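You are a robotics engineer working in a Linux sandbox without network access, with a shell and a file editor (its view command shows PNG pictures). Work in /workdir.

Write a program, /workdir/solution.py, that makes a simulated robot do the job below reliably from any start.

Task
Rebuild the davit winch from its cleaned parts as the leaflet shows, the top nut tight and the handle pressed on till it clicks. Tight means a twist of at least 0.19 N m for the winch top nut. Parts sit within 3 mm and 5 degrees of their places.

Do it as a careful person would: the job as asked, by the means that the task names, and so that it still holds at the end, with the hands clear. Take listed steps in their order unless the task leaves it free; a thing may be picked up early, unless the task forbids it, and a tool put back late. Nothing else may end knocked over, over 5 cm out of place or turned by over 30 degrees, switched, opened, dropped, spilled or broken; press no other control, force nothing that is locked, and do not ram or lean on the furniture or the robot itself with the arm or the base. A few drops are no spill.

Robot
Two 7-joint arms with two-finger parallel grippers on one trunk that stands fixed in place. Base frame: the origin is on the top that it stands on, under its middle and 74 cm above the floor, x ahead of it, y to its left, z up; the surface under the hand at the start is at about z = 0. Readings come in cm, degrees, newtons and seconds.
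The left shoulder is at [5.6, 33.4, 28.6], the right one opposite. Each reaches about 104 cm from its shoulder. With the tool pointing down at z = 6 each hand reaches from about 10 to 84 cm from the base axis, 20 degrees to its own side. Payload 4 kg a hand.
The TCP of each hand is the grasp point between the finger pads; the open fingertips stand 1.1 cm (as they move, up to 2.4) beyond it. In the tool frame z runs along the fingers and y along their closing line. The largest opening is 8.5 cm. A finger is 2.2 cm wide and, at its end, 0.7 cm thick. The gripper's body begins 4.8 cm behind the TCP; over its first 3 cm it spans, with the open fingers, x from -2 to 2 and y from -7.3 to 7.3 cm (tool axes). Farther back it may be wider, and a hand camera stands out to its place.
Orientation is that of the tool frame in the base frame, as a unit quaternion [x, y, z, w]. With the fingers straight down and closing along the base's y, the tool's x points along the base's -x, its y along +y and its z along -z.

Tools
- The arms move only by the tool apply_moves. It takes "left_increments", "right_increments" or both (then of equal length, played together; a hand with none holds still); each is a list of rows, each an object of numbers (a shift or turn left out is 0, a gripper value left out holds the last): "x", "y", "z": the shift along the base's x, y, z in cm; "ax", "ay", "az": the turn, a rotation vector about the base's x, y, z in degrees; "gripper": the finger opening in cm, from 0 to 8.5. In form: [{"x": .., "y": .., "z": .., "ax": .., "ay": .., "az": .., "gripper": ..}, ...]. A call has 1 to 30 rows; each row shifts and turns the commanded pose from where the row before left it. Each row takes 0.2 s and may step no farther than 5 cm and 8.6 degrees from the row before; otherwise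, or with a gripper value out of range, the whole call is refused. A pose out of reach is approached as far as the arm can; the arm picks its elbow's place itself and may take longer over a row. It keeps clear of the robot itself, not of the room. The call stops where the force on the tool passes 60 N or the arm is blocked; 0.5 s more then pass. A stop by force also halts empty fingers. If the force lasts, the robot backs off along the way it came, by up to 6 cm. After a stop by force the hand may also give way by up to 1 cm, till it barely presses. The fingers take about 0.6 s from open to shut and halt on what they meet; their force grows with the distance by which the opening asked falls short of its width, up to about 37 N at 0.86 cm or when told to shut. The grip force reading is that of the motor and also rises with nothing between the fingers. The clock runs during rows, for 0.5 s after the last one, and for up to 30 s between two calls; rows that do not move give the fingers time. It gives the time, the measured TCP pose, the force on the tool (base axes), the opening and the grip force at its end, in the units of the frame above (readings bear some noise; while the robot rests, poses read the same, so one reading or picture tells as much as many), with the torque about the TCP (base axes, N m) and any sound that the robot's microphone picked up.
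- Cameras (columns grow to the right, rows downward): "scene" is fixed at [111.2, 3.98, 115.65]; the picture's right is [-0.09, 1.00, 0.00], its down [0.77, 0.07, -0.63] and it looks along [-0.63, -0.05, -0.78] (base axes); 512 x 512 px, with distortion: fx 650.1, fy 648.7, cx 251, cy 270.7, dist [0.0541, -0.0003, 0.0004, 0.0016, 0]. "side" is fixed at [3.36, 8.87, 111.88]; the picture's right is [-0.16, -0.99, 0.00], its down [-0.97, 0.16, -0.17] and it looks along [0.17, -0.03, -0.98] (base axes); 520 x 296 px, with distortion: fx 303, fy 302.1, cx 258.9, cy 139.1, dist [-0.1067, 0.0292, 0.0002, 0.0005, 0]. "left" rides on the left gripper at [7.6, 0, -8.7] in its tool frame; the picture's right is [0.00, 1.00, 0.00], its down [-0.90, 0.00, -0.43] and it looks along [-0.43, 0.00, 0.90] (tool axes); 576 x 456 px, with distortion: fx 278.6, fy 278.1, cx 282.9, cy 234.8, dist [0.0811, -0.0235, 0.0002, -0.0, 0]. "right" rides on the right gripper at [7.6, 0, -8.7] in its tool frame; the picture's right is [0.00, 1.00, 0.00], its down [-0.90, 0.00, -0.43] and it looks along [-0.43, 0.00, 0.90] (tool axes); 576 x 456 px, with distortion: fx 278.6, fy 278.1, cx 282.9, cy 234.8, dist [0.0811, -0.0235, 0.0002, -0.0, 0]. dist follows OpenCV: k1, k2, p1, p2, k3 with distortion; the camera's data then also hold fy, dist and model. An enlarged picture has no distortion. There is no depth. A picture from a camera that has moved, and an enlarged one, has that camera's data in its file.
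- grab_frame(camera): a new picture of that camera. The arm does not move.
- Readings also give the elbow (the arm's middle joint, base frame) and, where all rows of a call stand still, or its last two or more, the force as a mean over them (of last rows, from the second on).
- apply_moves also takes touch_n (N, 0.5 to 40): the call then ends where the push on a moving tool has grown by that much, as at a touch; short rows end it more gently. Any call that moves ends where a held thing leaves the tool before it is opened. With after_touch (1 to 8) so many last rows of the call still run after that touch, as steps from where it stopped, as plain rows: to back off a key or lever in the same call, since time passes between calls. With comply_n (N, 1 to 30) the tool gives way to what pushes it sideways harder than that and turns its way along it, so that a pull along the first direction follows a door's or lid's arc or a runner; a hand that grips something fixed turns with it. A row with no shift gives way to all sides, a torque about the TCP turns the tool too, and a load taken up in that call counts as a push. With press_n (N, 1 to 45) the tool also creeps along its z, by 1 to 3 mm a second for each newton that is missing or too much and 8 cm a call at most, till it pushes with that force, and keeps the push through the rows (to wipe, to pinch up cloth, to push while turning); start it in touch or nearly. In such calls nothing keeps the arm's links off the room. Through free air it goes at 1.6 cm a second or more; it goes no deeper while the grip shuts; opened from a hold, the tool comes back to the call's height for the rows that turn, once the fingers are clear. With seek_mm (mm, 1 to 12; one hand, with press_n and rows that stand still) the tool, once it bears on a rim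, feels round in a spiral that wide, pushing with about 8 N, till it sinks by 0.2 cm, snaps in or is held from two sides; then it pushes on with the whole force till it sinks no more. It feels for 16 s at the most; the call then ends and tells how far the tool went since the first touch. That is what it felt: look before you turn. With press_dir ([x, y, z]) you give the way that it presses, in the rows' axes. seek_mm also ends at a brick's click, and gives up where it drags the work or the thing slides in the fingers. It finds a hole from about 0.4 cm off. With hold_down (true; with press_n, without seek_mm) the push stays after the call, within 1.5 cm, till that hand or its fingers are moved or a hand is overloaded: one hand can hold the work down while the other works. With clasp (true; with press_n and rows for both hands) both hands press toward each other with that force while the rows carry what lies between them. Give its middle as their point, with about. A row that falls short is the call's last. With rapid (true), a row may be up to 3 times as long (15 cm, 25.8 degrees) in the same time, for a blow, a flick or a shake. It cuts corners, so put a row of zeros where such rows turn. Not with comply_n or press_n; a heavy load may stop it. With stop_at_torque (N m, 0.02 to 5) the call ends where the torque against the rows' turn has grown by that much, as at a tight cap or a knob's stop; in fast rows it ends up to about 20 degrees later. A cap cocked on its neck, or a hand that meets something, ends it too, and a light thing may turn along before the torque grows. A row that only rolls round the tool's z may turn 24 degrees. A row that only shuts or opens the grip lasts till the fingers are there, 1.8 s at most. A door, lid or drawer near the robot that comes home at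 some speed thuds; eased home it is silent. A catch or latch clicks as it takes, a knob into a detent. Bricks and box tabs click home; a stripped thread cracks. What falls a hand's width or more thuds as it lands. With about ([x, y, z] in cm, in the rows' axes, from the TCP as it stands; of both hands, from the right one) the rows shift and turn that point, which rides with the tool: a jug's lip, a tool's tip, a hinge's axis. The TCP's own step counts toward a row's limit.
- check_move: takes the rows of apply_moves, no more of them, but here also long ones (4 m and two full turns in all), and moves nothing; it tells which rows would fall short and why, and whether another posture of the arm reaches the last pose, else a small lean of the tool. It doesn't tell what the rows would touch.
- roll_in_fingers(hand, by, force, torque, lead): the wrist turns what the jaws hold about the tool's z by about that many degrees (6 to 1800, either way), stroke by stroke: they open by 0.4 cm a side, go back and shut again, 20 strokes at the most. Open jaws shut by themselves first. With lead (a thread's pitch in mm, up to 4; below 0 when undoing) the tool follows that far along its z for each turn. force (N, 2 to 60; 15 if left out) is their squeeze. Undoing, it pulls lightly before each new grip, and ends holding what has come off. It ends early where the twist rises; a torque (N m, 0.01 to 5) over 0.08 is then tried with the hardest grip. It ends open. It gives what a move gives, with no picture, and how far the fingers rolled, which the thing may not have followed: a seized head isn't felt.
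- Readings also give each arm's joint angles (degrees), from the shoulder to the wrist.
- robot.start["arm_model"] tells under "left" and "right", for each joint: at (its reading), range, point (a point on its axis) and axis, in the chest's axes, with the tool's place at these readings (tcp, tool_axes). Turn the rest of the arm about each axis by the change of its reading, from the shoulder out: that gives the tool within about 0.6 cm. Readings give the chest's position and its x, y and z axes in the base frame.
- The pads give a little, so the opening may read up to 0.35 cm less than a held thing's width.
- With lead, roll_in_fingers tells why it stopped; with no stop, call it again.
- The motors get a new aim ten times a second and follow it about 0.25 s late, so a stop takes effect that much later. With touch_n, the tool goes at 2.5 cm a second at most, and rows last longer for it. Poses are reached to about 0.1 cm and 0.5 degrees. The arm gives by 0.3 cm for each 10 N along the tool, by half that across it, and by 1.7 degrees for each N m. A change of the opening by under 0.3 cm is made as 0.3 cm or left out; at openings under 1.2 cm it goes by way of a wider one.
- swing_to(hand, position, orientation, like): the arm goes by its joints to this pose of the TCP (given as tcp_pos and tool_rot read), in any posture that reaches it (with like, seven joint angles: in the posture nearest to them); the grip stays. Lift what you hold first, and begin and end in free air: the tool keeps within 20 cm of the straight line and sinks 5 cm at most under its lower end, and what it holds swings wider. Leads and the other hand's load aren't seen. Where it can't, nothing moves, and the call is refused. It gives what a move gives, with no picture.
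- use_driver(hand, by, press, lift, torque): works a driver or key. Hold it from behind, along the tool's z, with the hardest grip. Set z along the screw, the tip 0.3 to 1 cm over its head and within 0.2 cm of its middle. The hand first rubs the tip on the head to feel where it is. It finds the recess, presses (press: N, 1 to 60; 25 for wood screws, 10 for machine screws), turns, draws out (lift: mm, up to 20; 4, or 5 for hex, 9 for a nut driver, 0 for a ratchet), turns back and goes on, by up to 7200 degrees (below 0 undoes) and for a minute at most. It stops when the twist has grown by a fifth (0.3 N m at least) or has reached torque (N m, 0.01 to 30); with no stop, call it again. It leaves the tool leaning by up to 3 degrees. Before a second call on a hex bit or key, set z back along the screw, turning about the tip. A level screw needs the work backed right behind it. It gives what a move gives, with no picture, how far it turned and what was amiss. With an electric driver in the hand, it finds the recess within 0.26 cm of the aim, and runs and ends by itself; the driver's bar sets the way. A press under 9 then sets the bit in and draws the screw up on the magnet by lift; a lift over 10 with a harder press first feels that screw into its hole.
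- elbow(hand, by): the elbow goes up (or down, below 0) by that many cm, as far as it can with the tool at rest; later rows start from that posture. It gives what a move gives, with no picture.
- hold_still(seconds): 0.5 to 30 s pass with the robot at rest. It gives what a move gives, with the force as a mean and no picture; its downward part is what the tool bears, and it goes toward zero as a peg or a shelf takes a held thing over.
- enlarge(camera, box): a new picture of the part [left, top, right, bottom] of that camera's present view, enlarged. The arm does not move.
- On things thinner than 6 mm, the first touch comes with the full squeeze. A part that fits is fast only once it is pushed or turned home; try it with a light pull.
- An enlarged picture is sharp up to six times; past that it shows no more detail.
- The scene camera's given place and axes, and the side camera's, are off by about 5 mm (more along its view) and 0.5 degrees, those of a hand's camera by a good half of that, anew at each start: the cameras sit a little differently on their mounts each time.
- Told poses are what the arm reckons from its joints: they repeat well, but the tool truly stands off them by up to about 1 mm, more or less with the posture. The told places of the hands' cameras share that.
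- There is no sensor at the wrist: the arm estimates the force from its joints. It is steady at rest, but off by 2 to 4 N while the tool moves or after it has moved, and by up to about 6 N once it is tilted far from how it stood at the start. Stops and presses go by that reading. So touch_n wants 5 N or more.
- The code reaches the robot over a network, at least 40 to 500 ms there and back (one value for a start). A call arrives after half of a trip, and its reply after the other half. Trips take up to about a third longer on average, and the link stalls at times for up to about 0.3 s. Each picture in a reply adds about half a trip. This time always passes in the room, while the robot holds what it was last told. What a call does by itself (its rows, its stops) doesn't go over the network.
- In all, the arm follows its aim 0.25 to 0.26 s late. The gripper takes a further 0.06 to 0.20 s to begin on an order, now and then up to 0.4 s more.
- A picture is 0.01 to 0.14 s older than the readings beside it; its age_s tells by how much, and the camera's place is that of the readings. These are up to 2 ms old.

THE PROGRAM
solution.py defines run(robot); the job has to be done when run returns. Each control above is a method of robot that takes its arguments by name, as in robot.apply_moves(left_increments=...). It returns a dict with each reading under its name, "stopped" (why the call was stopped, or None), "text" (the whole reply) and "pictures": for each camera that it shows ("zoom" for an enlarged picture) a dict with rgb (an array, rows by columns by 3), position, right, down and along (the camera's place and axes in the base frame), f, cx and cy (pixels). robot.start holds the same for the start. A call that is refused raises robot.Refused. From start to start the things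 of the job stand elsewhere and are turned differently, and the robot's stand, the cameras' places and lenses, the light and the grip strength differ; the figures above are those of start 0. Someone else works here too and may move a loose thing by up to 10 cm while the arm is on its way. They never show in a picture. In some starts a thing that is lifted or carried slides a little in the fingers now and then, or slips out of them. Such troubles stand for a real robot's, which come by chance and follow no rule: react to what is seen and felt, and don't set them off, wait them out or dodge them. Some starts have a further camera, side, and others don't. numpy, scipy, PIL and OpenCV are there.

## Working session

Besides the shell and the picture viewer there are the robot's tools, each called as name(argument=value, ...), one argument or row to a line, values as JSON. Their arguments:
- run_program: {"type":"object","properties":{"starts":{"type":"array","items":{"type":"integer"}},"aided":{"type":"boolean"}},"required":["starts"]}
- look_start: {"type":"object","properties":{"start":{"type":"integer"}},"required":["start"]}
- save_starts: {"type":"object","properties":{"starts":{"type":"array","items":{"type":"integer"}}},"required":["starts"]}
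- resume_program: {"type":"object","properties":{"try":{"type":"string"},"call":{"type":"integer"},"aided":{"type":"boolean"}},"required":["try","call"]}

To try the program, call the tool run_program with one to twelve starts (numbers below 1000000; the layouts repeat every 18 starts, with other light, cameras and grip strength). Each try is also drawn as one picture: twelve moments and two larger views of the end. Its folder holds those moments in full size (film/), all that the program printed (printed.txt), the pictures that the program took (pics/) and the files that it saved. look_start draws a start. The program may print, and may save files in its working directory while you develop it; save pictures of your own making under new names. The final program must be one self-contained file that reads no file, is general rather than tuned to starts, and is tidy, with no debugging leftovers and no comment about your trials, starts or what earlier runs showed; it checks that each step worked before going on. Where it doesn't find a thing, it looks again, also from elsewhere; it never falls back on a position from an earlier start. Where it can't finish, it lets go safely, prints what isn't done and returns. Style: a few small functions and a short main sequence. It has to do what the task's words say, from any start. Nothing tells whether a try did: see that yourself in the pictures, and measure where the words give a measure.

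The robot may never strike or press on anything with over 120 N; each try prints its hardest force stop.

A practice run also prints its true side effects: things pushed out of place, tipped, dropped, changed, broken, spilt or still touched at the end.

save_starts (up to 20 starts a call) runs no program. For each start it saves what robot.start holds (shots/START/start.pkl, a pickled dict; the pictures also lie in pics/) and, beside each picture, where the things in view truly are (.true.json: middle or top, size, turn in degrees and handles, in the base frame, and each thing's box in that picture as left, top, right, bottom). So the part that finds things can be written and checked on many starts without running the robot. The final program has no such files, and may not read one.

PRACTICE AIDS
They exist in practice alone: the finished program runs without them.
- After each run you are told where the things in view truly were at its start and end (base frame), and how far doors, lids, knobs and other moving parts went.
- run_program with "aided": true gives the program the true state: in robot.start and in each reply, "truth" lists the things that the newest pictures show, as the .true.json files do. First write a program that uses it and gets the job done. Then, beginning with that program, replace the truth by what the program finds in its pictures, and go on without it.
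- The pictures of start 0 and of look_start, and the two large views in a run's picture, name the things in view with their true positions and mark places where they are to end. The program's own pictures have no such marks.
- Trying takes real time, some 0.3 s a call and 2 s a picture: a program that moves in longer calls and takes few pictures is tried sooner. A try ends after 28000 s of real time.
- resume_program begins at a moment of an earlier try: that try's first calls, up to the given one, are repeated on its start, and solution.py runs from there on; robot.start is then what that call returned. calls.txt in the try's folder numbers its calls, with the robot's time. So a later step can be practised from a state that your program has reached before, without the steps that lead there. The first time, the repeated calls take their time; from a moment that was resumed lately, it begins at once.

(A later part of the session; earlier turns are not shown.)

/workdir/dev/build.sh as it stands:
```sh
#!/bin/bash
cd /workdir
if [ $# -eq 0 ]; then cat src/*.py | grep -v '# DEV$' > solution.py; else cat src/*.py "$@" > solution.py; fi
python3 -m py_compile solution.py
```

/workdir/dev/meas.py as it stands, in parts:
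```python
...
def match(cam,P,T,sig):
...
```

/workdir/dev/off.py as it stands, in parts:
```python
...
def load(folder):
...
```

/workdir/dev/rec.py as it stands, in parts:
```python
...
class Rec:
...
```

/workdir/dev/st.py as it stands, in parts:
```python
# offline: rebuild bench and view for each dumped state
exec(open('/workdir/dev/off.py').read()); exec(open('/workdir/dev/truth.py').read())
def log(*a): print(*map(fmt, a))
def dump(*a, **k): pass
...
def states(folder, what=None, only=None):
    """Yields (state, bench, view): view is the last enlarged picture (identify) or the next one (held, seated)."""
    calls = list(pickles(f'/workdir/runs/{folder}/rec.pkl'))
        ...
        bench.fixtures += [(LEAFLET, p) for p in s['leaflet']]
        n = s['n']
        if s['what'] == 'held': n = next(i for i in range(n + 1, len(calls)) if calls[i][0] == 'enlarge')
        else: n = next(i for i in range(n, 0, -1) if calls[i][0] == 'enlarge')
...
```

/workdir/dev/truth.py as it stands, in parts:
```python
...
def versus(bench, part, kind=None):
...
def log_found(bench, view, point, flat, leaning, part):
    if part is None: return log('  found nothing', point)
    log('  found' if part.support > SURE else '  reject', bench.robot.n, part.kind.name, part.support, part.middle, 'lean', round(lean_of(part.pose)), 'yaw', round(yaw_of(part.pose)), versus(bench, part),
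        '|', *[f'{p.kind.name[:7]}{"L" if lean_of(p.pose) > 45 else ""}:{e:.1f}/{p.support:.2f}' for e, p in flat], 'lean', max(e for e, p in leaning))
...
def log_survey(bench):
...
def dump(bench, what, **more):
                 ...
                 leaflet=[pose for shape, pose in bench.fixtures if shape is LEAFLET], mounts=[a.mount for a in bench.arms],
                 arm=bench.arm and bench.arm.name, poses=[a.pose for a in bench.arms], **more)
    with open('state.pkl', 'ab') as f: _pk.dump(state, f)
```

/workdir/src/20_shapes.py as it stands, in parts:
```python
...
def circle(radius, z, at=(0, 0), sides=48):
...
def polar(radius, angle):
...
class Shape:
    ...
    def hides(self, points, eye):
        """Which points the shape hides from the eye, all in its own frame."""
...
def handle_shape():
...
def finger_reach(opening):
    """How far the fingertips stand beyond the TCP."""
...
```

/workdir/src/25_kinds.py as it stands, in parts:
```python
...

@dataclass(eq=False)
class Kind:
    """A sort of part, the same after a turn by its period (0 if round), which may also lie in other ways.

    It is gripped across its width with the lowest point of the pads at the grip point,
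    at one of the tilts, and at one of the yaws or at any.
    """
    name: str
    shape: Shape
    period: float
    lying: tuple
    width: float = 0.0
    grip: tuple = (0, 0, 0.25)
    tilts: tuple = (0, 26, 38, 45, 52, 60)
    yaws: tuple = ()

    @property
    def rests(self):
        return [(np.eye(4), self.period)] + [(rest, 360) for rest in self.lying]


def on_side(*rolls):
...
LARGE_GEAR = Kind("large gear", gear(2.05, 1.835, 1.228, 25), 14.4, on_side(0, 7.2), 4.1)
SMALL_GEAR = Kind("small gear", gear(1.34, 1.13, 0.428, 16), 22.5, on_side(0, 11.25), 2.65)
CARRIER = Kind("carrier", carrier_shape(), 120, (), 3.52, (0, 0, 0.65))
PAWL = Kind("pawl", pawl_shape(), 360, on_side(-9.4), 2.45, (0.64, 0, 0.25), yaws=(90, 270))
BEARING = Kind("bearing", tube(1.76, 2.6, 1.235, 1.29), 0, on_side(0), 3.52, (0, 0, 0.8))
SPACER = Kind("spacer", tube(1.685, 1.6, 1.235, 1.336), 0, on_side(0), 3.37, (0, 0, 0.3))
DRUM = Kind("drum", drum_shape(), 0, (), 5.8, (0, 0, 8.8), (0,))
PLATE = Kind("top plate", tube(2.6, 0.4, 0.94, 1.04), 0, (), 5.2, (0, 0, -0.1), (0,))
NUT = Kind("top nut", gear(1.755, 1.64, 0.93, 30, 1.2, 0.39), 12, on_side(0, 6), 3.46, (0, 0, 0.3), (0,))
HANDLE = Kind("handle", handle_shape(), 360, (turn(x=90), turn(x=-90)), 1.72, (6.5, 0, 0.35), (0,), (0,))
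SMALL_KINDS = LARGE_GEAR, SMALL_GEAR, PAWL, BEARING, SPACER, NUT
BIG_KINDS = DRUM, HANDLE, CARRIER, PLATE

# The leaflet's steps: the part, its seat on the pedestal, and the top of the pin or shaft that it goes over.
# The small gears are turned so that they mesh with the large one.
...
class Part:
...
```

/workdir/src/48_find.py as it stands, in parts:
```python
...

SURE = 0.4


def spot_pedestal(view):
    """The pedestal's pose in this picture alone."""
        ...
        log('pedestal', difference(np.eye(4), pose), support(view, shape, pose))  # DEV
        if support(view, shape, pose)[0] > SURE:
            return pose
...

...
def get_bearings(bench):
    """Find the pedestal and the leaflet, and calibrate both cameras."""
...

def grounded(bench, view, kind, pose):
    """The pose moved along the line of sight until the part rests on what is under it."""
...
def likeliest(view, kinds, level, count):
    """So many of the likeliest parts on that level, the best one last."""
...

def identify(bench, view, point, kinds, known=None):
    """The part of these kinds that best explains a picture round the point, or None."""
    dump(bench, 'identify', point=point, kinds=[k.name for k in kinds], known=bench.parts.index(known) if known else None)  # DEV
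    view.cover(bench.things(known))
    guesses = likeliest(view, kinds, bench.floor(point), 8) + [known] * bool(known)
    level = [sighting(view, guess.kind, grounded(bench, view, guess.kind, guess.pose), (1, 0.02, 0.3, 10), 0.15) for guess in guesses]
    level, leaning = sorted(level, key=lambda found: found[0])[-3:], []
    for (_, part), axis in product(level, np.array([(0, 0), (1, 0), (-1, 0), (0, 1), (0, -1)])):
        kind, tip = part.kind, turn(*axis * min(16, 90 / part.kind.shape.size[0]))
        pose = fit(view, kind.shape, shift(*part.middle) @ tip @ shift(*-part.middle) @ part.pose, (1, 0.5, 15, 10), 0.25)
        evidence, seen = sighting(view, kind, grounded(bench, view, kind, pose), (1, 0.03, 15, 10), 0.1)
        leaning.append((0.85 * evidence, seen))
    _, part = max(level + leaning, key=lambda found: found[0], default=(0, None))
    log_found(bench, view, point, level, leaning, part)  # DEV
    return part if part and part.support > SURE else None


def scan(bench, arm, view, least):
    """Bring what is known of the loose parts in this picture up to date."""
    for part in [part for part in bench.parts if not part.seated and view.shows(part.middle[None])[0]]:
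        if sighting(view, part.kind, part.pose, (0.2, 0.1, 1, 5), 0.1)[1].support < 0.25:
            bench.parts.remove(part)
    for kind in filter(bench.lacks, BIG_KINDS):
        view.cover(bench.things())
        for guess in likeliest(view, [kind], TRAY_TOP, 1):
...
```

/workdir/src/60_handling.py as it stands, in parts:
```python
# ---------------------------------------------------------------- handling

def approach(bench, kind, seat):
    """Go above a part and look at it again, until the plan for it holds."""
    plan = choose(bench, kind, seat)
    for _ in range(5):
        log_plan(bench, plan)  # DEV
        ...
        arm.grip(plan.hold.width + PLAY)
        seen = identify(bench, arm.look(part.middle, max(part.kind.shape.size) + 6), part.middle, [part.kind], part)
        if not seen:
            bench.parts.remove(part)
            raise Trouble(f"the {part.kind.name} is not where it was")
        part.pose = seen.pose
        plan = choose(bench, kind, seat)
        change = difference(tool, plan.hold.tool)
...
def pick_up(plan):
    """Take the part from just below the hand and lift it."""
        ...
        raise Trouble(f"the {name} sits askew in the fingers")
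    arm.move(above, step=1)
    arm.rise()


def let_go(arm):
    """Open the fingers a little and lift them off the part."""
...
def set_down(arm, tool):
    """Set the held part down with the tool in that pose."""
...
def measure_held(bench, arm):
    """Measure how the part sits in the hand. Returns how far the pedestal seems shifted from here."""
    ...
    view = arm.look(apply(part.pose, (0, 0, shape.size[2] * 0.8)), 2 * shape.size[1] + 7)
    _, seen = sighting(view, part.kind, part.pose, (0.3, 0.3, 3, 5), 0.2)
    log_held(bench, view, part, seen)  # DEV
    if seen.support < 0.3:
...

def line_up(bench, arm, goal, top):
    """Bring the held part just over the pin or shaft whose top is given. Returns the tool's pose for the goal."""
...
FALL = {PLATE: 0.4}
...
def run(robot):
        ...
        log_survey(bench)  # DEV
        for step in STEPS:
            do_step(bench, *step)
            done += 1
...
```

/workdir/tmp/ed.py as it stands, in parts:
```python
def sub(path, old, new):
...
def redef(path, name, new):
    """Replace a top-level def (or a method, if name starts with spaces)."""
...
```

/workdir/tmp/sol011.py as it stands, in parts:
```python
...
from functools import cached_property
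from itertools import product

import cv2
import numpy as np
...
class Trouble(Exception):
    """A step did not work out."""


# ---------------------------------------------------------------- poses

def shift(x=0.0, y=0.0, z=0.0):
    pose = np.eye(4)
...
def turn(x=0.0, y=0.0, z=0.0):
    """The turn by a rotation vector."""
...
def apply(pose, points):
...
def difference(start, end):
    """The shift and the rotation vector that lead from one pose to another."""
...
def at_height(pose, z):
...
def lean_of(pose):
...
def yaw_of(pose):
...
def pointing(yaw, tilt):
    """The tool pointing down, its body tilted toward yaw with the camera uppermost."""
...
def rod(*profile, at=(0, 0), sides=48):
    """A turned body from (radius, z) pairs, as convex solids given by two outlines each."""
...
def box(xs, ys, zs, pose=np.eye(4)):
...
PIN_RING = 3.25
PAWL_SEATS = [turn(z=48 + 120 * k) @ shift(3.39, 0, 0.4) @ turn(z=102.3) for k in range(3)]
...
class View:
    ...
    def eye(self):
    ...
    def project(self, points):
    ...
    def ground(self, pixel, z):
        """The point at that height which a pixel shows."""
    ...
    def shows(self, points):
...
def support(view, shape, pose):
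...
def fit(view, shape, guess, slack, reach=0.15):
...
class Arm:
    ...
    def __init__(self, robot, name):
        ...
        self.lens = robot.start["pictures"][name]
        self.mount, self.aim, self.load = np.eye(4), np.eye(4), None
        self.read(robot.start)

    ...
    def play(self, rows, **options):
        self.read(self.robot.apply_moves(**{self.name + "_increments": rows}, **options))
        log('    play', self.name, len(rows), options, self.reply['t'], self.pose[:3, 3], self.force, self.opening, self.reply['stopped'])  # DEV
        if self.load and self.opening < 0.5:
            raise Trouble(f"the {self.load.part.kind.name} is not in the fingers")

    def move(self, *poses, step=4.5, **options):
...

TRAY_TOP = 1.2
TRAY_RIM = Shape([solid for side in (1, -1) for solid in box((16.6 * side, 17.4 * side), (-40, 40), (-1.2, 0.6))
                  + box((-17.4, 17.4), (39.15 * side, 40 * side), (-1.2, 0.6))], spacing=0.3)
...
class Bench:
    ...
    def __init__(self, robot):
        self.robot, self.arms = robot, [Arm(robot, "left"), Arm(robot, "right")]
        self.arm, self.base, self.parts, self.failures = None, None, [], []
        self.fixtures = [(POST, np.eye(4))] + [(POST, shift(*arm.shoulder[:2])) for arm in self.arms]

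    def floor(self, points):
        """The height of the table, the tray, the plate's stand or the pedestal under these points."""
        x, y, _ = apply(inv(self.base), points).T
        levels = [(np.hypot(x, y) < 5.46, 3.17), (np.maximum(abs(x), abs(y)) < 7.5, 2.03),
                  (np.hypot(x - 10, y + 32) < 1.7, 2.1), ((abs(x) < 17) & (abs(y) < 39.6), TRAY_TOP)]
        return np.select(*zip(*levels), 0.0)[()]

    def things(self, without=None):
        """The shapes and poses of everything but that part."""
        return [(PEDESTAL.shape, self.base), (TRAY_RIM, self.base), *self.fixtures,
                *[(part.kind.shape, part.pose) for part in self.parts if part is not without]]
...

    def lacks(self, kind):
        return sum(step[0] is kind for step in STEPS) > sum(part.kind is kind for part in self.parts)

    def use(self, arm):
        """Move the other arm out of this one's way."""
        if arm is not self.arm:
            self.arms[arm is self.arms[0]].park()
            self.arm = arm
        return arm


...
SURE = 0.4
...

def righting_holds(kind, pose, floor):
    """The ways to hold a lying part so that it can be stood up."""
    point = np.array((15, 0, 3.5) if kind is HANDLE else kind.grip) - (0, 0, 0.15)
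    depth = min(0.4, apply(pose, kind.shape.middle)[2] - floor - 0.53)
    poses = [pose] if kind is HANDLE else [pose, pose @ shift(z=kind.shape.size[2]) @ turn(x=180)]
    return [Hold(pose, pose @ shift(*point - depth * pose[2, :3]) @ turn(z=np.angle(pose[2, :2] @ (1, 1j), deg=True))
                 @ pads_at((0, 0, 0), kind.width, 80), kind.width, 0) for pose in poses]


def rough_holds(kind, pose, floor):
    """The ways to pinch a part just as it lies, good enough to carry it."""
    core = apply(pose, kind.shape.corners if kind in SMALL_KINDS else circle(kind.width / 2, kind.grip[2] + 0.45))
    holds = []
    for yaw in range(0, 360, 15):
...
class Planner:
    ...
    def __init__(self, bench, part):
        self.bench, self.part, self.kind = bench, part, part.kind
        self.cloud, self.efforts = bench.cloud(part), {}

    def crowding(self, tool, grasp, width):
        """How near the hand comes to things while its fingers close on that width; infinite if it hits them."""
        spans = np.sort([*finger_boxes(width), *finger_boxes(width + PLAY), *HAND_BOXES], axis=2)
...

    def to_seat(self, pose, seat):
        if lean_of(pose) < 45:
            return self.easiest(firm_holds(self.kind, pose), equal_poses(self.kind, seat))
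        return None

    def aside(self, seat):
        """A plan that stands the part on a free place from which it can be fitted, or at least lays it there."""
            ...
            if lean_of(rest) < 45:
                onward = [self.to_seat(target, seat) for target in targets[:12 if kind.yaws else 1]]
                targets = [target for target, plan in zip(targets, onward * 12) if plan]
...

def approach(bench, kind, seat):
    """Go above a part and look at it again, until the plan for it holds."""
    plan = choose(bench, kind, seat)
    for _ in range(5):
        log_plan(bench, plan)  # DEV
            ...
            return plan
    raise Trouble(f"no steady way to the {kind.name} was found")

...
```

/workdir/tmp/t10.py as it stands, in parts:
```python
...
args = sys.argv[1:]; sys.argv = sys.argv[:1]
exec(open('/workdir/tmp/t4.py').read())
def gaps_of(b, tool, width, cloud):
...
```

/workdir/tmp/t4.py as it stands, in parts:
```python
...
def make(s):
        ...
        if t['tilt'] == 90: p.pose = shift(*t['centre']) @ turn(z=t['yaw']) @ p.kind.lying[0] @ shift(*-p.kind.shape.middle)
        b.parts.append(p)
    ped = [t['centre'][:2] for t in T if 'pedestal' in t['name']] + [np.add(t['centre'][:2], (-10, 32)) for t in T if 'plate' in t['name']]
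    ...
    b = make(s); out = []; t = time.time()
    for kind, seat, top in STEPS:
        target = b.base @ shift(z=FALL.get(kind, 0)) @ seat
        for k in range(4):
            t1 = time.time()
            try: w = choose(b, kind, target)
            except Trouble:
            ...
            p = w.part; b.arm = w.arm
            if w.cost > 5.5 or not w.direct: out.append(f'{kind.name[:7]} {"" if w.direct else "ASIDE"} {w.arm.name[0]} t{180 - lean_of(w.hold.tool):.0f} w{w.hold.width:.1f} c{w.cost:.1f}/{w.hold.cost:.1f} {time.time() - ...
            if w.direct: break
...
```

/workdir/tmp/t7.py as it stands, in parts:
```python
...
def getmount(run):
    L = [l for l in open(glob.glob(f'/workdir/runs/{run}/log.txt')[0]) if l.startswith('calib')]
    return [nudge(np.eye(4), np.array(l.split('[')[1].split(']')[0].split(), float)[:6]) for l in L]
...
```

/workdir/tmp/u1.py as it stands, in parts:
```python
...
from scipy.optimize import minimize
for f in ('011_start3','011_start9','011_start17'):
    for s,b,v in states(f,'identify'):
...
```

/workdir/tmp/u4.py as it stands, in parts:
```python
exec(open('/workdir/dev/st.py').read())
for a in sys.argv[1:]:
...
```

```bash
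cd /workdir && python3 - <<'E'
exec(open('tmp/ed.py').read())
# ---- kinds and steps
sub('25', '''    It is gripped across its width with the lowest point of the pads at the grip point,
    at one of the tilts, and at one of the yaws or at any.
    """''', '''    It is gripped across its width with the lowest point of the pads at the grip point,
    at one of the tilts, and at one of the yaws or at any. If only a piece of it is fit to be pinched, that is its core.
    """''')
sub('25', '''    yaws: tuple = ()
''', '''    yaws: tuple = ()
    core: list = None
''')
sub('25', '''3.52, (0, 0, 0.65))''', '''3.52, (0, 0, 0.65), core=rod((1.76, 0.4), (1.76, 1.85)))''')
sub('25', '''5.8, (0, 0, 8.8), (0,))''', '''5.8, (0, 0, 8.8), (0,), core=rod((2.9, 8.2), (2.9, 10.3)))''')
sub('25', '''HANDLE = Kind("handle", handle_shape(), 360, (turn(x=90), turn(x=-90)), 1.72, (6.5, 0, 0.35), (0,), (0,))''',
'''HANDLE = Kind("handle", handle_shape(), 360, (turn(x=90), turn(x=-90)), 1.72, (6.5, 0, 0.35), (0,), (0,),
              box((6.5, 8.5), (-0.83, 0.83), (0.45, 1.37)))''')
s = open('src/25_kinds.py').read()
a, b = s.index("# The leaflet's steps"), s.index('@dataclass(eq=False)\nclass Part')
s = s[:a] + '''
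@dataclass(eq=False)
class Step:
    """A part, its seat on the pedestal, the top of the pin or shaft that it goes over, and how far short it is let go."""
    kind: Kind
    seat: np.ndarray
    top: float = 15.8
    short: float = 0.0


# The order of the leaflet. The small gears are turned so that they mesh with the large one.
STEPS = [Step(LARGE_GEAR, shift(z=1.97)),
         *[Step(SMALL_GEAR, shift(*polar(PIN_RING, angle), 1.97) @ turn(z=11.25 + angle * 41 / 16), 4.27) for angle in (0, 120, 240)],
         Step(CARRIER, shift(z=3.4)),
         *[Step(PAWL, shift(z=3.48) @ seat, 5.05) for seat in PAWL_SEATS],
         Step(BEARING, shift(z=5.26)), Step(SPACER, shift(z=7.86)), Step(BEARING, shift(z=9.46)),
         Step(DRUM, shift(z=1.97)), Step(PLATE, shift(z=12.48), short=0.5), Step(NUT, shift(z=12.88), short=1.3),
         Step(HANDLE, shift(z=14.4) @ turn(z=-90))]


''' + s[b:]
open('src/25_kinds.py', 'w').write(s)
# ---- views
redef('30', '    cover', '''
    def screen(self, things, points):
        """Allow for those of the placed shapes that hide some of these points."""
        self.screens += [(shape, pose) for shape, pose in things
                         if shape.hides(apply(inv(pose), points), apply(inv(pose), self.eye)).any()]

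    def cover(self, things, decks=True):
        """Leave these placed shapes out of all searching; of decks, which may bear a part, perhaps only the outline."""
        free = np.ones(self.size[::-1], np.uint8)
        for shape, pose in things:
            for solid in shape.solids:
                loops, size = self.project(apply(pose, solid)).astype(np.int32), np.ptp(np.vstack(solid), axis=0)
                if decks or size[1] < 8 or size[2] > 1:
                    cv2.fillConvexPoly(free, cv2.convexHull(np.vstack(loops)), 0)
                else:
                    cv2.polylines(free, loops, True, 0)
        self.free, self.maps = cv2.erode(free, np.ones((9, 9)), borderValue=0), {}
''')
# ---- arms
sub('40', '''        self.mount, self.aim, self.load = np.eye(4), np.eye(4), None
''', '''        self.mount, self.aim, self.load, self.clicked = np.eye(4), np.eye(4), None, False
''')
sub('40', '''        if self.load and self.opening < 0.5:
            raise Trouble(f"the {self.load.part.kind.name} is not in the fingers")
''', '''        self.clicked |= any(sound in self.reply.get("heard", "") for sound in ("snap", "click"))
        if self.load and (self.opening < 0.5 or "left the tool" in (self.reply["stopped"] or "")):
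            raise Lost(f"the {self.load.part.kind.name} is not in the fingers")
''')
sub('40', "self.opening, self.reply['stopped'])  # DEV", "self.opening, self.reply['stopped'], self.reply.get('heard', ''))  # DEV")
sub('10', '''    """A step did not work out."""
''', '''    """A step did not work out."""


class Lost(Trouble):
    """A part has left the fingers."""
''')
# ---- bench
sub('45', '''        self.arm, self.base, self.parts, self.failures = None, None, [], []
''', '''        self.arm, self.base, self.step, self.parts, self.failures = None, None, STEPS[0], [], []
''')
redef('45', '    floor', '''
    def floor(self, points):
        """The height on which a part rests at these points: the next seat, the pedestal, the plate's stand, the tray or the table."""
        x, y, _ = apply(inv(self.base), points).T
        (seat_x, seat_y, seat_z), radius = self.step.seat[:3, 3], np.hypot(x, y)
        levels = [(np.hypot(x - seat_x, y - seat_y) < 0.9, TRAY_TOP + seat_z), ((radius < 4.49) & (seat_z > 3.5), 5.05),
                  (radius < 5.46, 3.17), (np.maximum(abs(x), abs(y)) < 7.5, 2.03),
                  (np.hypot(x - 10, y + 32) < 1.7, 2.1), ((abs(x) < 17) & (abs(y) < 39.6), TRAY_TOP)]
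        return np.select(*zip(*levels), 0.0)[()]
''')
redef('45', '    lacks', '''
    def lacks(self, kind):
        return sum(step.kind is kind for step in STEPS) > sum(part.kind is kind and part.support > SURE for part in self.parts)

    def add(self, part):
        """Note a part. Doubtful or smaller ones in the same space were mistaken."""
        space = cKDTree(apply(part.pose, part.kind.shape.cloud))
        self.parts = [part] + [other for other in self.parts
                               if other.seated or space.query(apply(other.pose, other.kind.shape.cloud))[0].mean() > 0.8]
''')
sub('45', '''        """Note a part. Doubtful or smaller ones in the same space were mistaken."""''', '''        """Note a part, in the stead of any that was thought to fill the same space."""''')
sub('45', 'TRAY_TOP = 1.2\n', 'TRAY_TOP, LIKELY, SURE = 1.2, 0.4, 0.5\n')
sub('48', 'SURE = 0.4\n\n\n', '')
sub('48', '''        if support(view, shape, pose)[0] > SURE:''', '''        if support(view, shape, pose)[0] > LIKELY:''')
# ---- finding
redef('48', 'sighting', '''
def sighting(view, kind, guess, slack, reach, trust=1.0):
    """The part fitted near the guess, after the length of edge that it explains."""
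    pose = fit(view, kind.shape, guess, slack, reach)
    quality, length = support(view, kind.shape, pose)
    return (trust * quality - 0.2) * length, Part(kind, pose, trust * quality)
''')
redef('48', 'grounded', '''
def foot_gap(bench, kind, pose):
    """How far the part's lowest point is above what is under it."""
    corners = apply(pose, kind.shape.corners)
    foot = corners[corners[:, 2] < corners[:, 2].min() + 0.03].mean(0)
    return foot[2] - bench.floor(foot)


def grounded(bench, view, kind, pose):
    """The pose moved along the line of sight until the part rests on what is under it."""
    middle = apply(pose, kind.shape.middle)
    return shift(*view.ground(view.project(middle), middle[2] - foot_gap(bench, kind, pose)) - middle) @ pose


def leaning(bench, view, part, others):
    """Sightings of the part as leaning on one of the other things, or as lying on top of one."""
    kind, found = part.kind, []
    for axis in np.array([(0, 0), (1, 0), (-1, 0), (0, 1), (0, -1)]) * min(16, 90 / kind.shape.size[0]):
        tipped = shift(*part.middle) @ turn(*axis) @ shift(*-part.middle) @ part.pose
        evidence, free = sighting(view, kind, tipped, (1, 0.5, 15, 10), 0.25, 0.75)
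        found += [(evidence, free)] * int(foot_gap(bench, kind, free.pose) > 0.2)
        pose = grounded(bench, view, kind, free.pose)
        propped = others.query(apply(pose, kind.shape.cloud))[0].min() < 0.4
        found.append(sighting(view, kind, pose, (1, 0.03, 15, 10), 0.1, 0.9 if propped else 0.75))
    return found
''')
redef('48', 'identify', '''
def identify(bench, view, point, kinds, known=None):
    """The part of these kinds that best explains a picture round the point, or None."""
    dump(bench, 'identify', point=point, kinds=[k.name for k in kinds], known=bench.parts.index(known) if known else None)  # DEV
    view.cover(bench.things(known), decks=False)
    view.screen(bench.things(known), circle(1.5, point[2] + 0.5, point, 12))
    guesses = likeliest(view, kinds, bench.floor(point), 8) + [known] * bool(known)
    found = [sighting(view, guess.kind, grounded(bench, view, guess.kind, guess.pose), (1, 0.02, 0.3, 10), 0.15) for guess in guesses]
    found, others = sorted(found, key=itemgetter(0))[-3:], cKDTree(bench.cloud(known))
    found += [sight for _, part in found for sight in leaning(bench, view, part, others)]
    _, part = max(found, key=itemgetter(0), default=(0, None))
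    log_found(bench, view, point, found[:3], found[3:], part)  # DEV
    expected = part and known and norm(part.middle - known.middle) < 0.6
    return part if part and part.support > LIKELY - 0.1 * bool(expected) else None


def look_again(bench, arm, part):
    """Bring the part's pose up to date from close by."""
    seen = identify(bench, arm.look(part.middle, max(part.kind.shape.size) + 6), part.middle, [part.kind], part)
    if not seen:
        bench.parts.remove(part)
        raise Trouble(f"the {part.kind.name} is not where it should be")
    part.pose, part.support = seen.pose, max(part.support, seen.support)
''')
sub('10', 'from itertools import product\n', 'from itertools import product\nfrom operator import itemgetter\n')
redef('48', 'scan', '''
def scan(bench, arm, view, effort):
    """Bring what is known of the loose parts in this picture up to date. With more effort, fainter signs count."""
    def examine(point, kinds, width):
        part = identify(bench, arm.look(point, width), point, kinds)
        if part and abs(part.middle[1] - bench.base[1, 3]) < 49:
            bench.add(part)

    least, tried = 0.1 * 0.8 ** min(effort, 4), []
    for part in [part for part in bench.parts if not part.seated and view.shows(part.middle[None])[0]]:
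        if sighting(view, part.kind, part.pose, (0.2, 0.1, 1, 5), 0.1)[1].support < (0.25 if part.support > SURE else LIKELY):
            bench.parts.remove(part)
    for kind in filter(bench.lacks, BIG_KINDS):
        view.cover(bench.things(), decks=not effort)
        for guess in likeliest(view, [kind], TRAY_TOP, 1 + bool(effort)):
            if guess.support > 1.5 * least and bench.lacks(kind):
                examine(guess.middle, [kind], max(kind.shape.size) + 8)
    while len(tried) < 14 and any(map(bench.lacks, SMALL_KINDS)):
        view.cover(bench.things() + tried, decks=not effort)
        pixel, share = busiest(view)
        if share < least:
            break
        point = view.ground(pixel, TRAY_TOP + 1)
        examine(view.ground(pixel, max(TRAY_TOP, bench.floor(point)) + 1), SMALL_KINDS, 11)
        tried.append((SMALL_GEAR.shape, shift(*point[:2], TRAY_TOP)))
''')
redef('48', 'survey', '''
def survey(bench, wanted, near, effort=0):
    """Look over the table, beginning near that point, until no part of the wanted kinds is lacking."""
    cells = [(apply(bench.base, (x, y, 0)), tilt) for x, tilt in ((9, 5), (-15, -10)) for y in (31, 0, -31)]
    for point, tilt in sorted(cells, key=lambda cell: norm(cell[0] - near)):
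        if not any(map(bench.lacks, wanted)):
            break
        across = point[1] - bench.base[1, 3]
        arm = bench.use(bench.arm if abs(across) < 15 else bench.arms[int(across < 0)])
        arm.travel(viewpoint(point, 40, (180, 130, 230)[effort % 3] * arm.side, tilt))
        arm.rest()
        scan(bench, arm, arm.look(point, 41 + 10 * (effort > 1)), effort)
''')
# ---- planning
redef('50', 'righting_holds', '''
def righting_holds(kind, pose, floor):
    """The ways to hold a lying part so that it can be stood up. The handle is held by its knob."""
    point, width = ((15, 0, 3.5), 2.52) if kind is HANDLE else (np.subtract(kind.grip, (0, 0, 0.15)), kind.width)
    depth = min(0.4, apply(pose, (*point[:2], kind.shape.middle[2]))[2] - floor - 0.53)
    poses = [pose] if kind is HANDLE else [pose, pose @ shift(z=kind.shape.size[2]) @ turn(x=180)]
    return [Hold(pose, pose @ shift(*point - depth * pose[2, :3]) @ turn(z=np.angle(pose[2, :2] @ (1, 1j), deg=True))
                 @ pads_at((0, 0, 0), width, 80), width, 0) for pose in poses]
''')
sub('50', '''    core = apply(pose, kind.shape.corners if kind in SMALL_KINDS else circle(kind.width / 2, kind.grip[2] + 0.45))
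''', '''    core = apply(pose, np.vstack(kind.core[0]) if kind.core else kind.shape.corners)
''')
# ---- handling
sub('60', '''        seen = identify(bench, arm.look(part.middle, max(part.kind.shape.size) + 6), part.middle, [part.kind], part)
        if not seen:
            bench.parts.remove(part)
            raise Trouble(f"the {part.kind.name} is not where it was")
        part.pose = seen.pose
''', '''        look_again(bench, arm, part)
''')
sub('60', '''    arm.move(above, step=1)
    arm.rise()
''', '''    arm.move(above, step=1, touch_n=25)
    if arm.reply["stopped"]:
        raise Trouble(f"the {name} is stuck")
    arm.rise()
''')
sub('60', '''    _, seen = sighting(view, part.kind, part.pose, (0.3, 0.3, 3, 5), 0.2)
''', '''    dump(bench, 'held', index=bench.parts.index(part), pose=load.pose)  # DEV
    _, seen = sighting(view, part.kind, part.pose, (0.3, 0.15, 3, 5), 0.2)
''')
s = open('src/60_handling.py').read()
s = s[:s.index('def line_up')] + '''def line_up(bench, arm, goal):
    """Bring the held part just over its pin or shaft. Returns the tool's pose for the goal."""
    top = TRAY_TOP + bench.step.top
    arm.travel(at_height(goal, top + 1.2) @ inv(arm.load.pose), goal @ inv(arm.load.pose))
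    tool = measure_held(bench, arm) @ goal @ inv(arm.load.pose)
    arm.settle(shift(z=top + 0.5 - goal[2, 3]) @ tool)
    return tool


def lower(bench, arm, goal):
    """Lower the held part over its pin or shaft, until it rests at the goal."""
    arm.clicked = False
    for _ in range(4):
        tool = line_up(bench, arm, goal)
        arm.move(shift(z=-0.25) @ tool, step=0.5, touch_n=14)
        log('  lowered', difference(tool, arm.pose), arm.force)  # DEV
        if arm.pose[2, 3] - tool[2, 3] < 0.4:
            return
    raise Trouble(f"the {arm.load.part.kind.name} does not go on")


def screw_down(arm):
    """Turn the nut down its thread until it is tight."""
    for _ in range(6):
        arm.read(arm.robot.roll_in_fingers(hand=arm.name, by=1440, lead=THREAD_PITCH, torque=NUT_TWIST))
        log('  rolled', arm.robot.n, arm.pose[:3, 3], arm.reply['fingers rolled'], arm.reply['stopped'], arm.reply.get('heard', ''))  # DEV
        if "torque" in (arm.reply["stopped"] or ""):
            return
    raise Trouble("the top nut does not get tight")


def press_home(arm, hub):
    """Press on the handle's hub with shut fingers, harder each time, until it clicks."""
    tool = shift(*apply(hub, (0, 0, 1.7 + finger_reach(0)))) @ pointing(yaw_of(arm.pose), 0)
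    arm.grip(0)
    arm.settle(shift(z=1.5) @ tool)
    for limit in {"touch_n": 25}, {"touch_n": 40}, {}:
        if not arm.clicked:
            arm.move(shift(z=-4) @ tool, step=0.2, **limit)
            log('  pressed', arm.robot.n, limit, arm.pose[:3, 3] - tool[:3, 3], arm.clicked)  # DEV
    arm.move(shift(z=4) @ tool)
    if not arm.clicked:
        raise Trouble("the handle does not click")


def check_seat(bench, arm, part, seat):
    """Look whether the part sits on its seat."""
    part.pose = seat
    arm.rest()
    look_again(bench, arm, part)
    miss, period = difference(seat, part.pose), part.kind.period
    twist = abs((miss[5] + period / 2) % period - period / 2) if period > 30 else 0
    log('RESULT', bench.robot.n, part.kind.name, miss, versus(bench, part, part.kind))  # DEV
    if norm(miss[:2]) > 0.3 or miss[2] > 0.3 or lean_of(part.pose) > 5 or twist > 4:
        raise Trouble(f"the {part.kind.name} does not sit right")
    part.pose = seat


def mount(bench, plan):
    """Fit the held part. One that slips out on the way may still have come down on its seat."""
    arm, part, seat = plan.arm, plan.part, shift(z=-bench.step.short) @ plan.goal
    try:
        lower(bench, arm, plan.goal)
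        if part.kind is NUT:
            screw_down(arm)
        let_go(arm)
        arm.move(shift(z=4) @ arm.pose)
    except Lost as lost:
        log('LOST', lost, 'call', bench.robot.n, arm.pose[:3, 3])  # DEV
        let_go(arm)
        arm.travel(HOVER @ plan.goal @ plan.grasp)
    check_seat(bench, arm, part, seat)
    if part.kind is HANDLE:
        press_home(arm, seat)
    part.seated = True


def recover(bench):
    """Free the working hand after a mishap: what it still holds goes back to where it was taken."""
    arm = bench.arm
    bench.failures.append((arm, arm.aim))
    try:
        if arm.load and norm(difference(arm.pose, arm.load.origin)[:3]) > 0.5 and arm.opening > 0.5:
            set_down(arm, arm.load.origin)
    except Trouble:
        pass
    if arm.load:
        bench.parts.remove(arm.load.part)
        let_go(arm)
    arm.rise()


def do_step(bench, step):
    """Bring a part to its seat, by way of a free place if need be."""
    bench.step, effort = step, 0
    for _ in range(12):
        try:
            survey(bench, [step.kind], bench.arm.pose[:3, 3], effort)
            effort = effort + 1 if bench.lacks(step.kind) else 0
            plan = approach(bench, step.kind, bench.base @ shift(z=step.short) @ step.seat)
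            pick_up(plan)
            if plan.direct:
                return mount(bench, plan)
            set_down(plan.arm, plan.goal @ plan.grasp)
        except Trouble as trouble:
            log('TROUBLE', trouble, 'call', bench.robot.n)  # DEV
            dump(bench, 'trouble')  # DEV
            recover(bench)
    raise Trouble(f"the {step.kind.name} could not be fitted")


def run(robot):
    robot = Rec(robot)  # DEV
    bench, undone = Bench(robot), list(STEPS)
    try:
        get_bearings(bench)
        survey(bench, SMALL_KINDS + BIG_KINDS, apply(bench.base, (0, 40, 0)))
        log_survey(bench)  # DEV
        while undone:
            do_step(bench, undone[0])
            undone.pop(0)
        print("The winch is rebuilt: the top nut is tight and the handle has clicked.")
    except Trouble as trouble:
        print(f"Stopped: {trouble}. Not fitted: {', '.join(step.kind.name for step in undone)}.")
    for arm in bench.arms:
        arm.park()

'''
s = s.replace('''# ---------------------------------------------------------------- handling

''', '''# ---------------------------------------------------------------- handling

THREAD_PITCH, NUT_TWIST = 2.0, 0.26  # mm, N m


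''')
open('src/60_handling.py', 'w').write(s)
s = open('dev/truth.py').read()
s = s.replace("'  found' if part.support > SURE", "'  found' if part.support > LIKELY").replace("arm=bench.arm and bench.arm.name,", "arm=bench.arm and bench.arm.name, step=STEPS.index(bench.step),")
open('dev/truth.py', 'w').write(s)
s = open('dev/st.py').read()
s = s.replace("        n = s['n']\n", "        n = s['n']; bench.step = STEPS[s.get('step', min(14, sum(p.seated for p in bench.parts)))]\n").replace("if s['what'] == 'held': n =", "if s['what'] == 'held' and 'step' not in s: n =")
open('dev/st.py', 'w').write(s)
s = open('tmp/t4.py').read()
s = s.replace("for kind, seat, top in STEPS:\n        target = b.base @ shift(z=FALL.get(kind, 0)) @ seat", "for step in STEPS:\n        b.step, kind, seat = step, step.kind, step.seat; target = b.base @ shift(z=step.short) @ seat")
open('tmp/t4.py', 'w').write(s)
E
dev/build.sh dev/rec.py dev/truth.py; export OMP_NUM_THREADS=1
cat > tmp/u5.py <<'E'
exec(open('/workdir/dev/st.py').read())
s,b,v=next(states('011_start9','trouble',[358]))
print([(p.kind.name,p.middle.round(1),round(lean_of(p.pose)),round(yaw_of(p.pose))) for p in b.parts if not p.seated and norm(p.middle[:2]-(17,25))<12])
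P=Planner(b,b.loose(PAWL)[0]); seat=b.base@b.step.seat; p=P.part
print(STEPS.index(b.step),P.to_seat(p.pose,seat),P.aside(seat) is not None)
print([ (round(180-lean_of(h.tool)),round(yaw_of(h.tool)),[round(P.effort(a,h.tool,h),1) for a in b.arms]) for h in firm_holds(PAWL,p.pose)][::2])
H=rough_holds(PAWL,p.pose,0); print(len(H),[(round(180-lean_of(h.tool)),round(yaw_of(h.tool)),round(h.cost,1),round(P.effort(b.arms[0],h.tool,h),1)) for h in H if P.effort(b.arms[0],h.tool,h)<99][:10])
E
python3 tmp/u5.py; (python3 tmp/t4.py 0 1 2 3 4 5 6 7 8 > tmp/o1.txt 2>&1 & python3 tmp/t4.py 9 10 11 12 13 14 15 16 17 > tmp/o2.txt 2>&1; wait); cat tmp/o1.txt tmp/o2.txt | cut -c1-420
```

```text
[]
7 None False
[(96, -177, [inf, np.float64(inf)]), (72, -177, [np.float64(inf), np.float64(inf)]), (62, -177, [np.float64(inf), np.float64(inf)]), (55, -177, [np.float64(inf), np.float64(inf)]), (49, -177, [np.float64(inf), np.float64(inf)]), (43, -177, [np.float64(inf), np.float64(inf)]), (96, 3, [inf, np.float64(inf)]), (120, 3, [inf, np.float64(inf)]), (130, 3, [inf, np.float64(inf)]), (136, 3, [inf, np.float64(inf)]), (141, 3, [inf, np.float64(inf)]), (147, 3, [inf, np.float64(inf)])]
1200 []
0 41 small g  l t45 w2.6 c5.9/0.4 2s|pawl ASIDE l t0 w1.2 c1.6/0.6 14s|pawl ASIDE r t0 w2.5 c6.0/1.9 7s|pawl ASIDE r t10 w2.5 c3.7/0.0 1s
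1 23 large g  r t60 w4.1 c6.8/0.8 2s|small g  r t60 w2.6 c7.7/0.8 1s|pawl ASIDE r t10 w2.2 c4.5/2.0 6s|pawl ASIDE l t35 w1.2 c5.3/1.2 2s
2 31 large g  r t60 w4.1 c6.6/0.8 3s|small g ASIDE r t10 w2.7 c1.5/0.3 7s|pawl ASIDE r t0 w1.2 c2.9/0.6 4s|pawl ASIDE r t10 w2.5 c4.3/0.0 1s
3 20 pawl ASIDE r t0 w2.3 c2.4/1.4 3s
4 35 small g ASIDE r t10 w2.7 c2.6/0.8 5s|pawl ASIDE r t20 w2.4 c2.8/0.9 9s|pawl ASIDE r t20 w2.6 c9.1/2.4 5s|pawl ASIDE r t10 w2.5 c4.1/0.0 1s
5 28 large g  l t52 w4.1 c6.7/0.7 2s|small g ASIDE r t20 w2.7 c2.4/0.4 5s|pawl  r t26 w2.5 c6.9/0.5 0s|pawl ASIDE r t10 w2.4 c1.3/0.3 6s
6 26 large g ASIDE r t10 w4.1 c2.2/0.3 6s|pawl ASIDE r t0 w2.2 c3.4/1.8 5s
7 30 large g ASIDE r t10 w4.1 c2.2/0.3 6s|small g  r t60 w2.6 c8.0/0.8 1s|pawl ASIDE r t0 w2.5 c1.9/-0.2 8s|pawl ASIDE r t10 w2.5 c3.5/0.0 1s
8 19 pawl ASIDE r t20 w1.2 c2.7/0.4 2s
9 22 large g  r t60 w4.1 c6.8/0.8 2s|small g  l t45 w2.6 c5.9/0.4 1s|pawl ASIDE r t20 w2.4 c2.3/0.4 5s|pawl ASIDE r t0 w2.4 c2.0/0.8 3s
10 28 small g NONE@16,40|pawl ASIDE l t20 w1.2 c2.3/0.4 5s|pawl  l t45 w2.5 c7.2/0.4 0s|pawl ASIDE r t10 w2.4 c2.4/0.9 3s
11 20 small g ASIDE r t10 w2.6 c2.0/0.0 4s|small g ASIDE l t10 w2.6 c2.9/0.0 2s|pawl  r t0 w2.5 c5.9/0.3 0s
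12 36 large g ASIDE r t0 w4.1 c1.7/0.1 8s|pawl ASIDE l t0 w2.6 c4.8/3.0 12s|pawl ASIDE r t10 w2.5 c4.5/0.0 1s
13 21 large g  r t60 w4.1 c9.3/0.8 2s|pawl ASIDE r t0 w1.2 c1.6/0.1 6s
14 21 large g  l t52 w4.1 c7.5/0.7 1s|pawl ASIDE r t0 w1.2 c1.1/0.1 6s|handle ASIDE l t10 w2.5 c2.1/0.0 0s
15 29 small g ASIDE r t0 w2.7 c1.5/0.1 6s|pawl ASIDE r t20 w1.2 c2.2/0.4 4s|pawl ASIDE r t10 w2.4 c2.3/0.3 2s|pawl  l t26 w2.5 c7.6/0.5 0s
16 24 small g  l t45 w2.6 c6.0/0.7 1s|pawl  r t26 w2.5 c6.1/0.5 0s|pawl ASIDE r t0 w1.2 c2.2/0.6 8s
17 17 small g  r t60 w2.6 c7.4/0.8 1s
```

```bash
cd /workdir && python3 - <<'E'
exec(open('tmp/ed.py').read())
sub('50', '''        self.cloud, self.efforts = bench.cloud(part), {}
''', '''        self.cloud, self.efforts = bench.cloud(part), {}
        step = next((step for step in STEPS[STEPS.index(bench.step):] if step.kind is part.kind), bench.step)
        self.goal = bench.base @ shift(z=step.short) @ step.seat
''')
sub('50', '''    def to_seat(self, pose, seat):
        if lean_of(pose) < 45:
            return self.easiest(firm_holds(self.kind, pose), equal_poses(self.kind, seat))
        return None

    def aside(self, seat):''', '''    def to_seat(self, pose):
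        """A plan that takes the part from that pose straight to its seat, or None."""
        return self.easiest(firm_holds(self.kind, pose) if lean_of(pose) < 45 else [], equal_poses(self.kind, self.goal))

    def aside(self):''')
sub('50', 'self.to_seat(target, seat)', 'self.to_seat(target)')
redef('50', 'choose', '''
def choose(bench):
    """The best plan for the next part: straight to its seat, or else aside, or else a neighbour out of its way."""
    kind = bench.step.kind
    parts = bench.loose(kind)
    neighbours = [other for other in bench.parts if not other.seated and other.kind is not kind
                  and any(norm(other.middle - part.middle) < 6 + other.kind.width / 2 for part in parts)]
    for group, direct in (parts, True), (parts, False), (neighbours, False):
        planners = [Planner(bench, part) for part in group]
        plans = [plan for plan in (each.to_seat(each.part.pose) if direct else each.aside() for each in planners) if plan]
        if plans:
            return replace(min(plans, key=lambda plan: plan.cost + 5 * (plan.part.support < SURE)), direct=direct)
    bench.parts = [part for part in bench.parts if part not in parts]
    raise Trouble(f"no {kind.name} is within reach")
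''')
sub('60', '''def approach(bench, kind, seat):
    """Go above a part and look at it again, until the plan for it holds."""
    plan = choose(bench, kind, seat)''', '''def approach(bench):
    """Go above a part and look at it again, until the plan for it holds."""
    plan = choose(bench)''')
sub('60', '''        plan = choose(bench, kind, seat)
''', '''        plan = choose(bench)
''')
sub('60', 'no steady way to the {kind.name}', 'no steady way to the {part.kind.name}')
sub('60', 'plan = approach(bench, step.kind, bench.base @ shift(z=step.short) @ step.seat)', 'plan = approach(bench)')
s = open('tmp/t4.py').read().replace('choose(b, kind, target)', 'choose(b)').replace("f'{kind.name[:7]} {\"\" if", "f'{p.kind.name[:7]} {\"\" if").replace("b.parts.append(p)", "p.support = .7; b.parts.append(p)")
open('tmp/t4.py', 'w').write(s)
E
dev/build.sh dev/rec.py dev/truth.py; OMP_NUM_THREADS=1 python3 tmp/t4.py 10
cat > dev/sum.py <<'E'
# short summary of runs: python3 dev/sum.py 014
import sys, glob, re
for d in sorted(glob.glob(f'/workdir/runs/{sys.argv[1]}*')):
    L = open(d + '/log.txt').read().splitlines()
    print('==', d.split('/')[-1], open(d + '/printed.txt').read().strip()[-230:])
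    out, last = [], ''
    for l in L:
        l = re.sub(r' +', ' ', l).strip()
        if l.startswith(('TROUBLE', 'LOST', 'SURVEY', 'SWING')): out.append(l[:110] if not l.startswith('SWING') else 'SWING')
        elif l.startswith('PLAN aside'):
            k = 'aside ' + re.match(r'PLAN aside (.*?) (left|right)', l)[1]
            if k != last: out.append(k)
            last = k
        elif l.startswith('gripped'): last = ''
        elif l.startswith('RESULT'):
            m = re.match(r'RESULT (\d+) (.*?) \[(.*?)\]', l); v = [float(x) for x in m[3].split()]
            out.append(f'+{m[2].split()[0][:4]}' + (f'{v}' if max(map(abs, v[:3])) > .22 or max(map(abs, v[3:5])) > 2.5 else ''))
        elif l.startswith('pressed'): out.append('press' + l[-5:])
    print('  ', ' | '.join(out))
E
```

```text
10 30 pawl ASIDE l t20 w1.2 c2.8/0.4 9s|small g  l t38 w2.6 c6.7/0.6 1s|pawl  l t45 w2.5 c7.2/0.4 0s|pawl ASIDE r t10 w2.4 c2.4/0.9 4s
```

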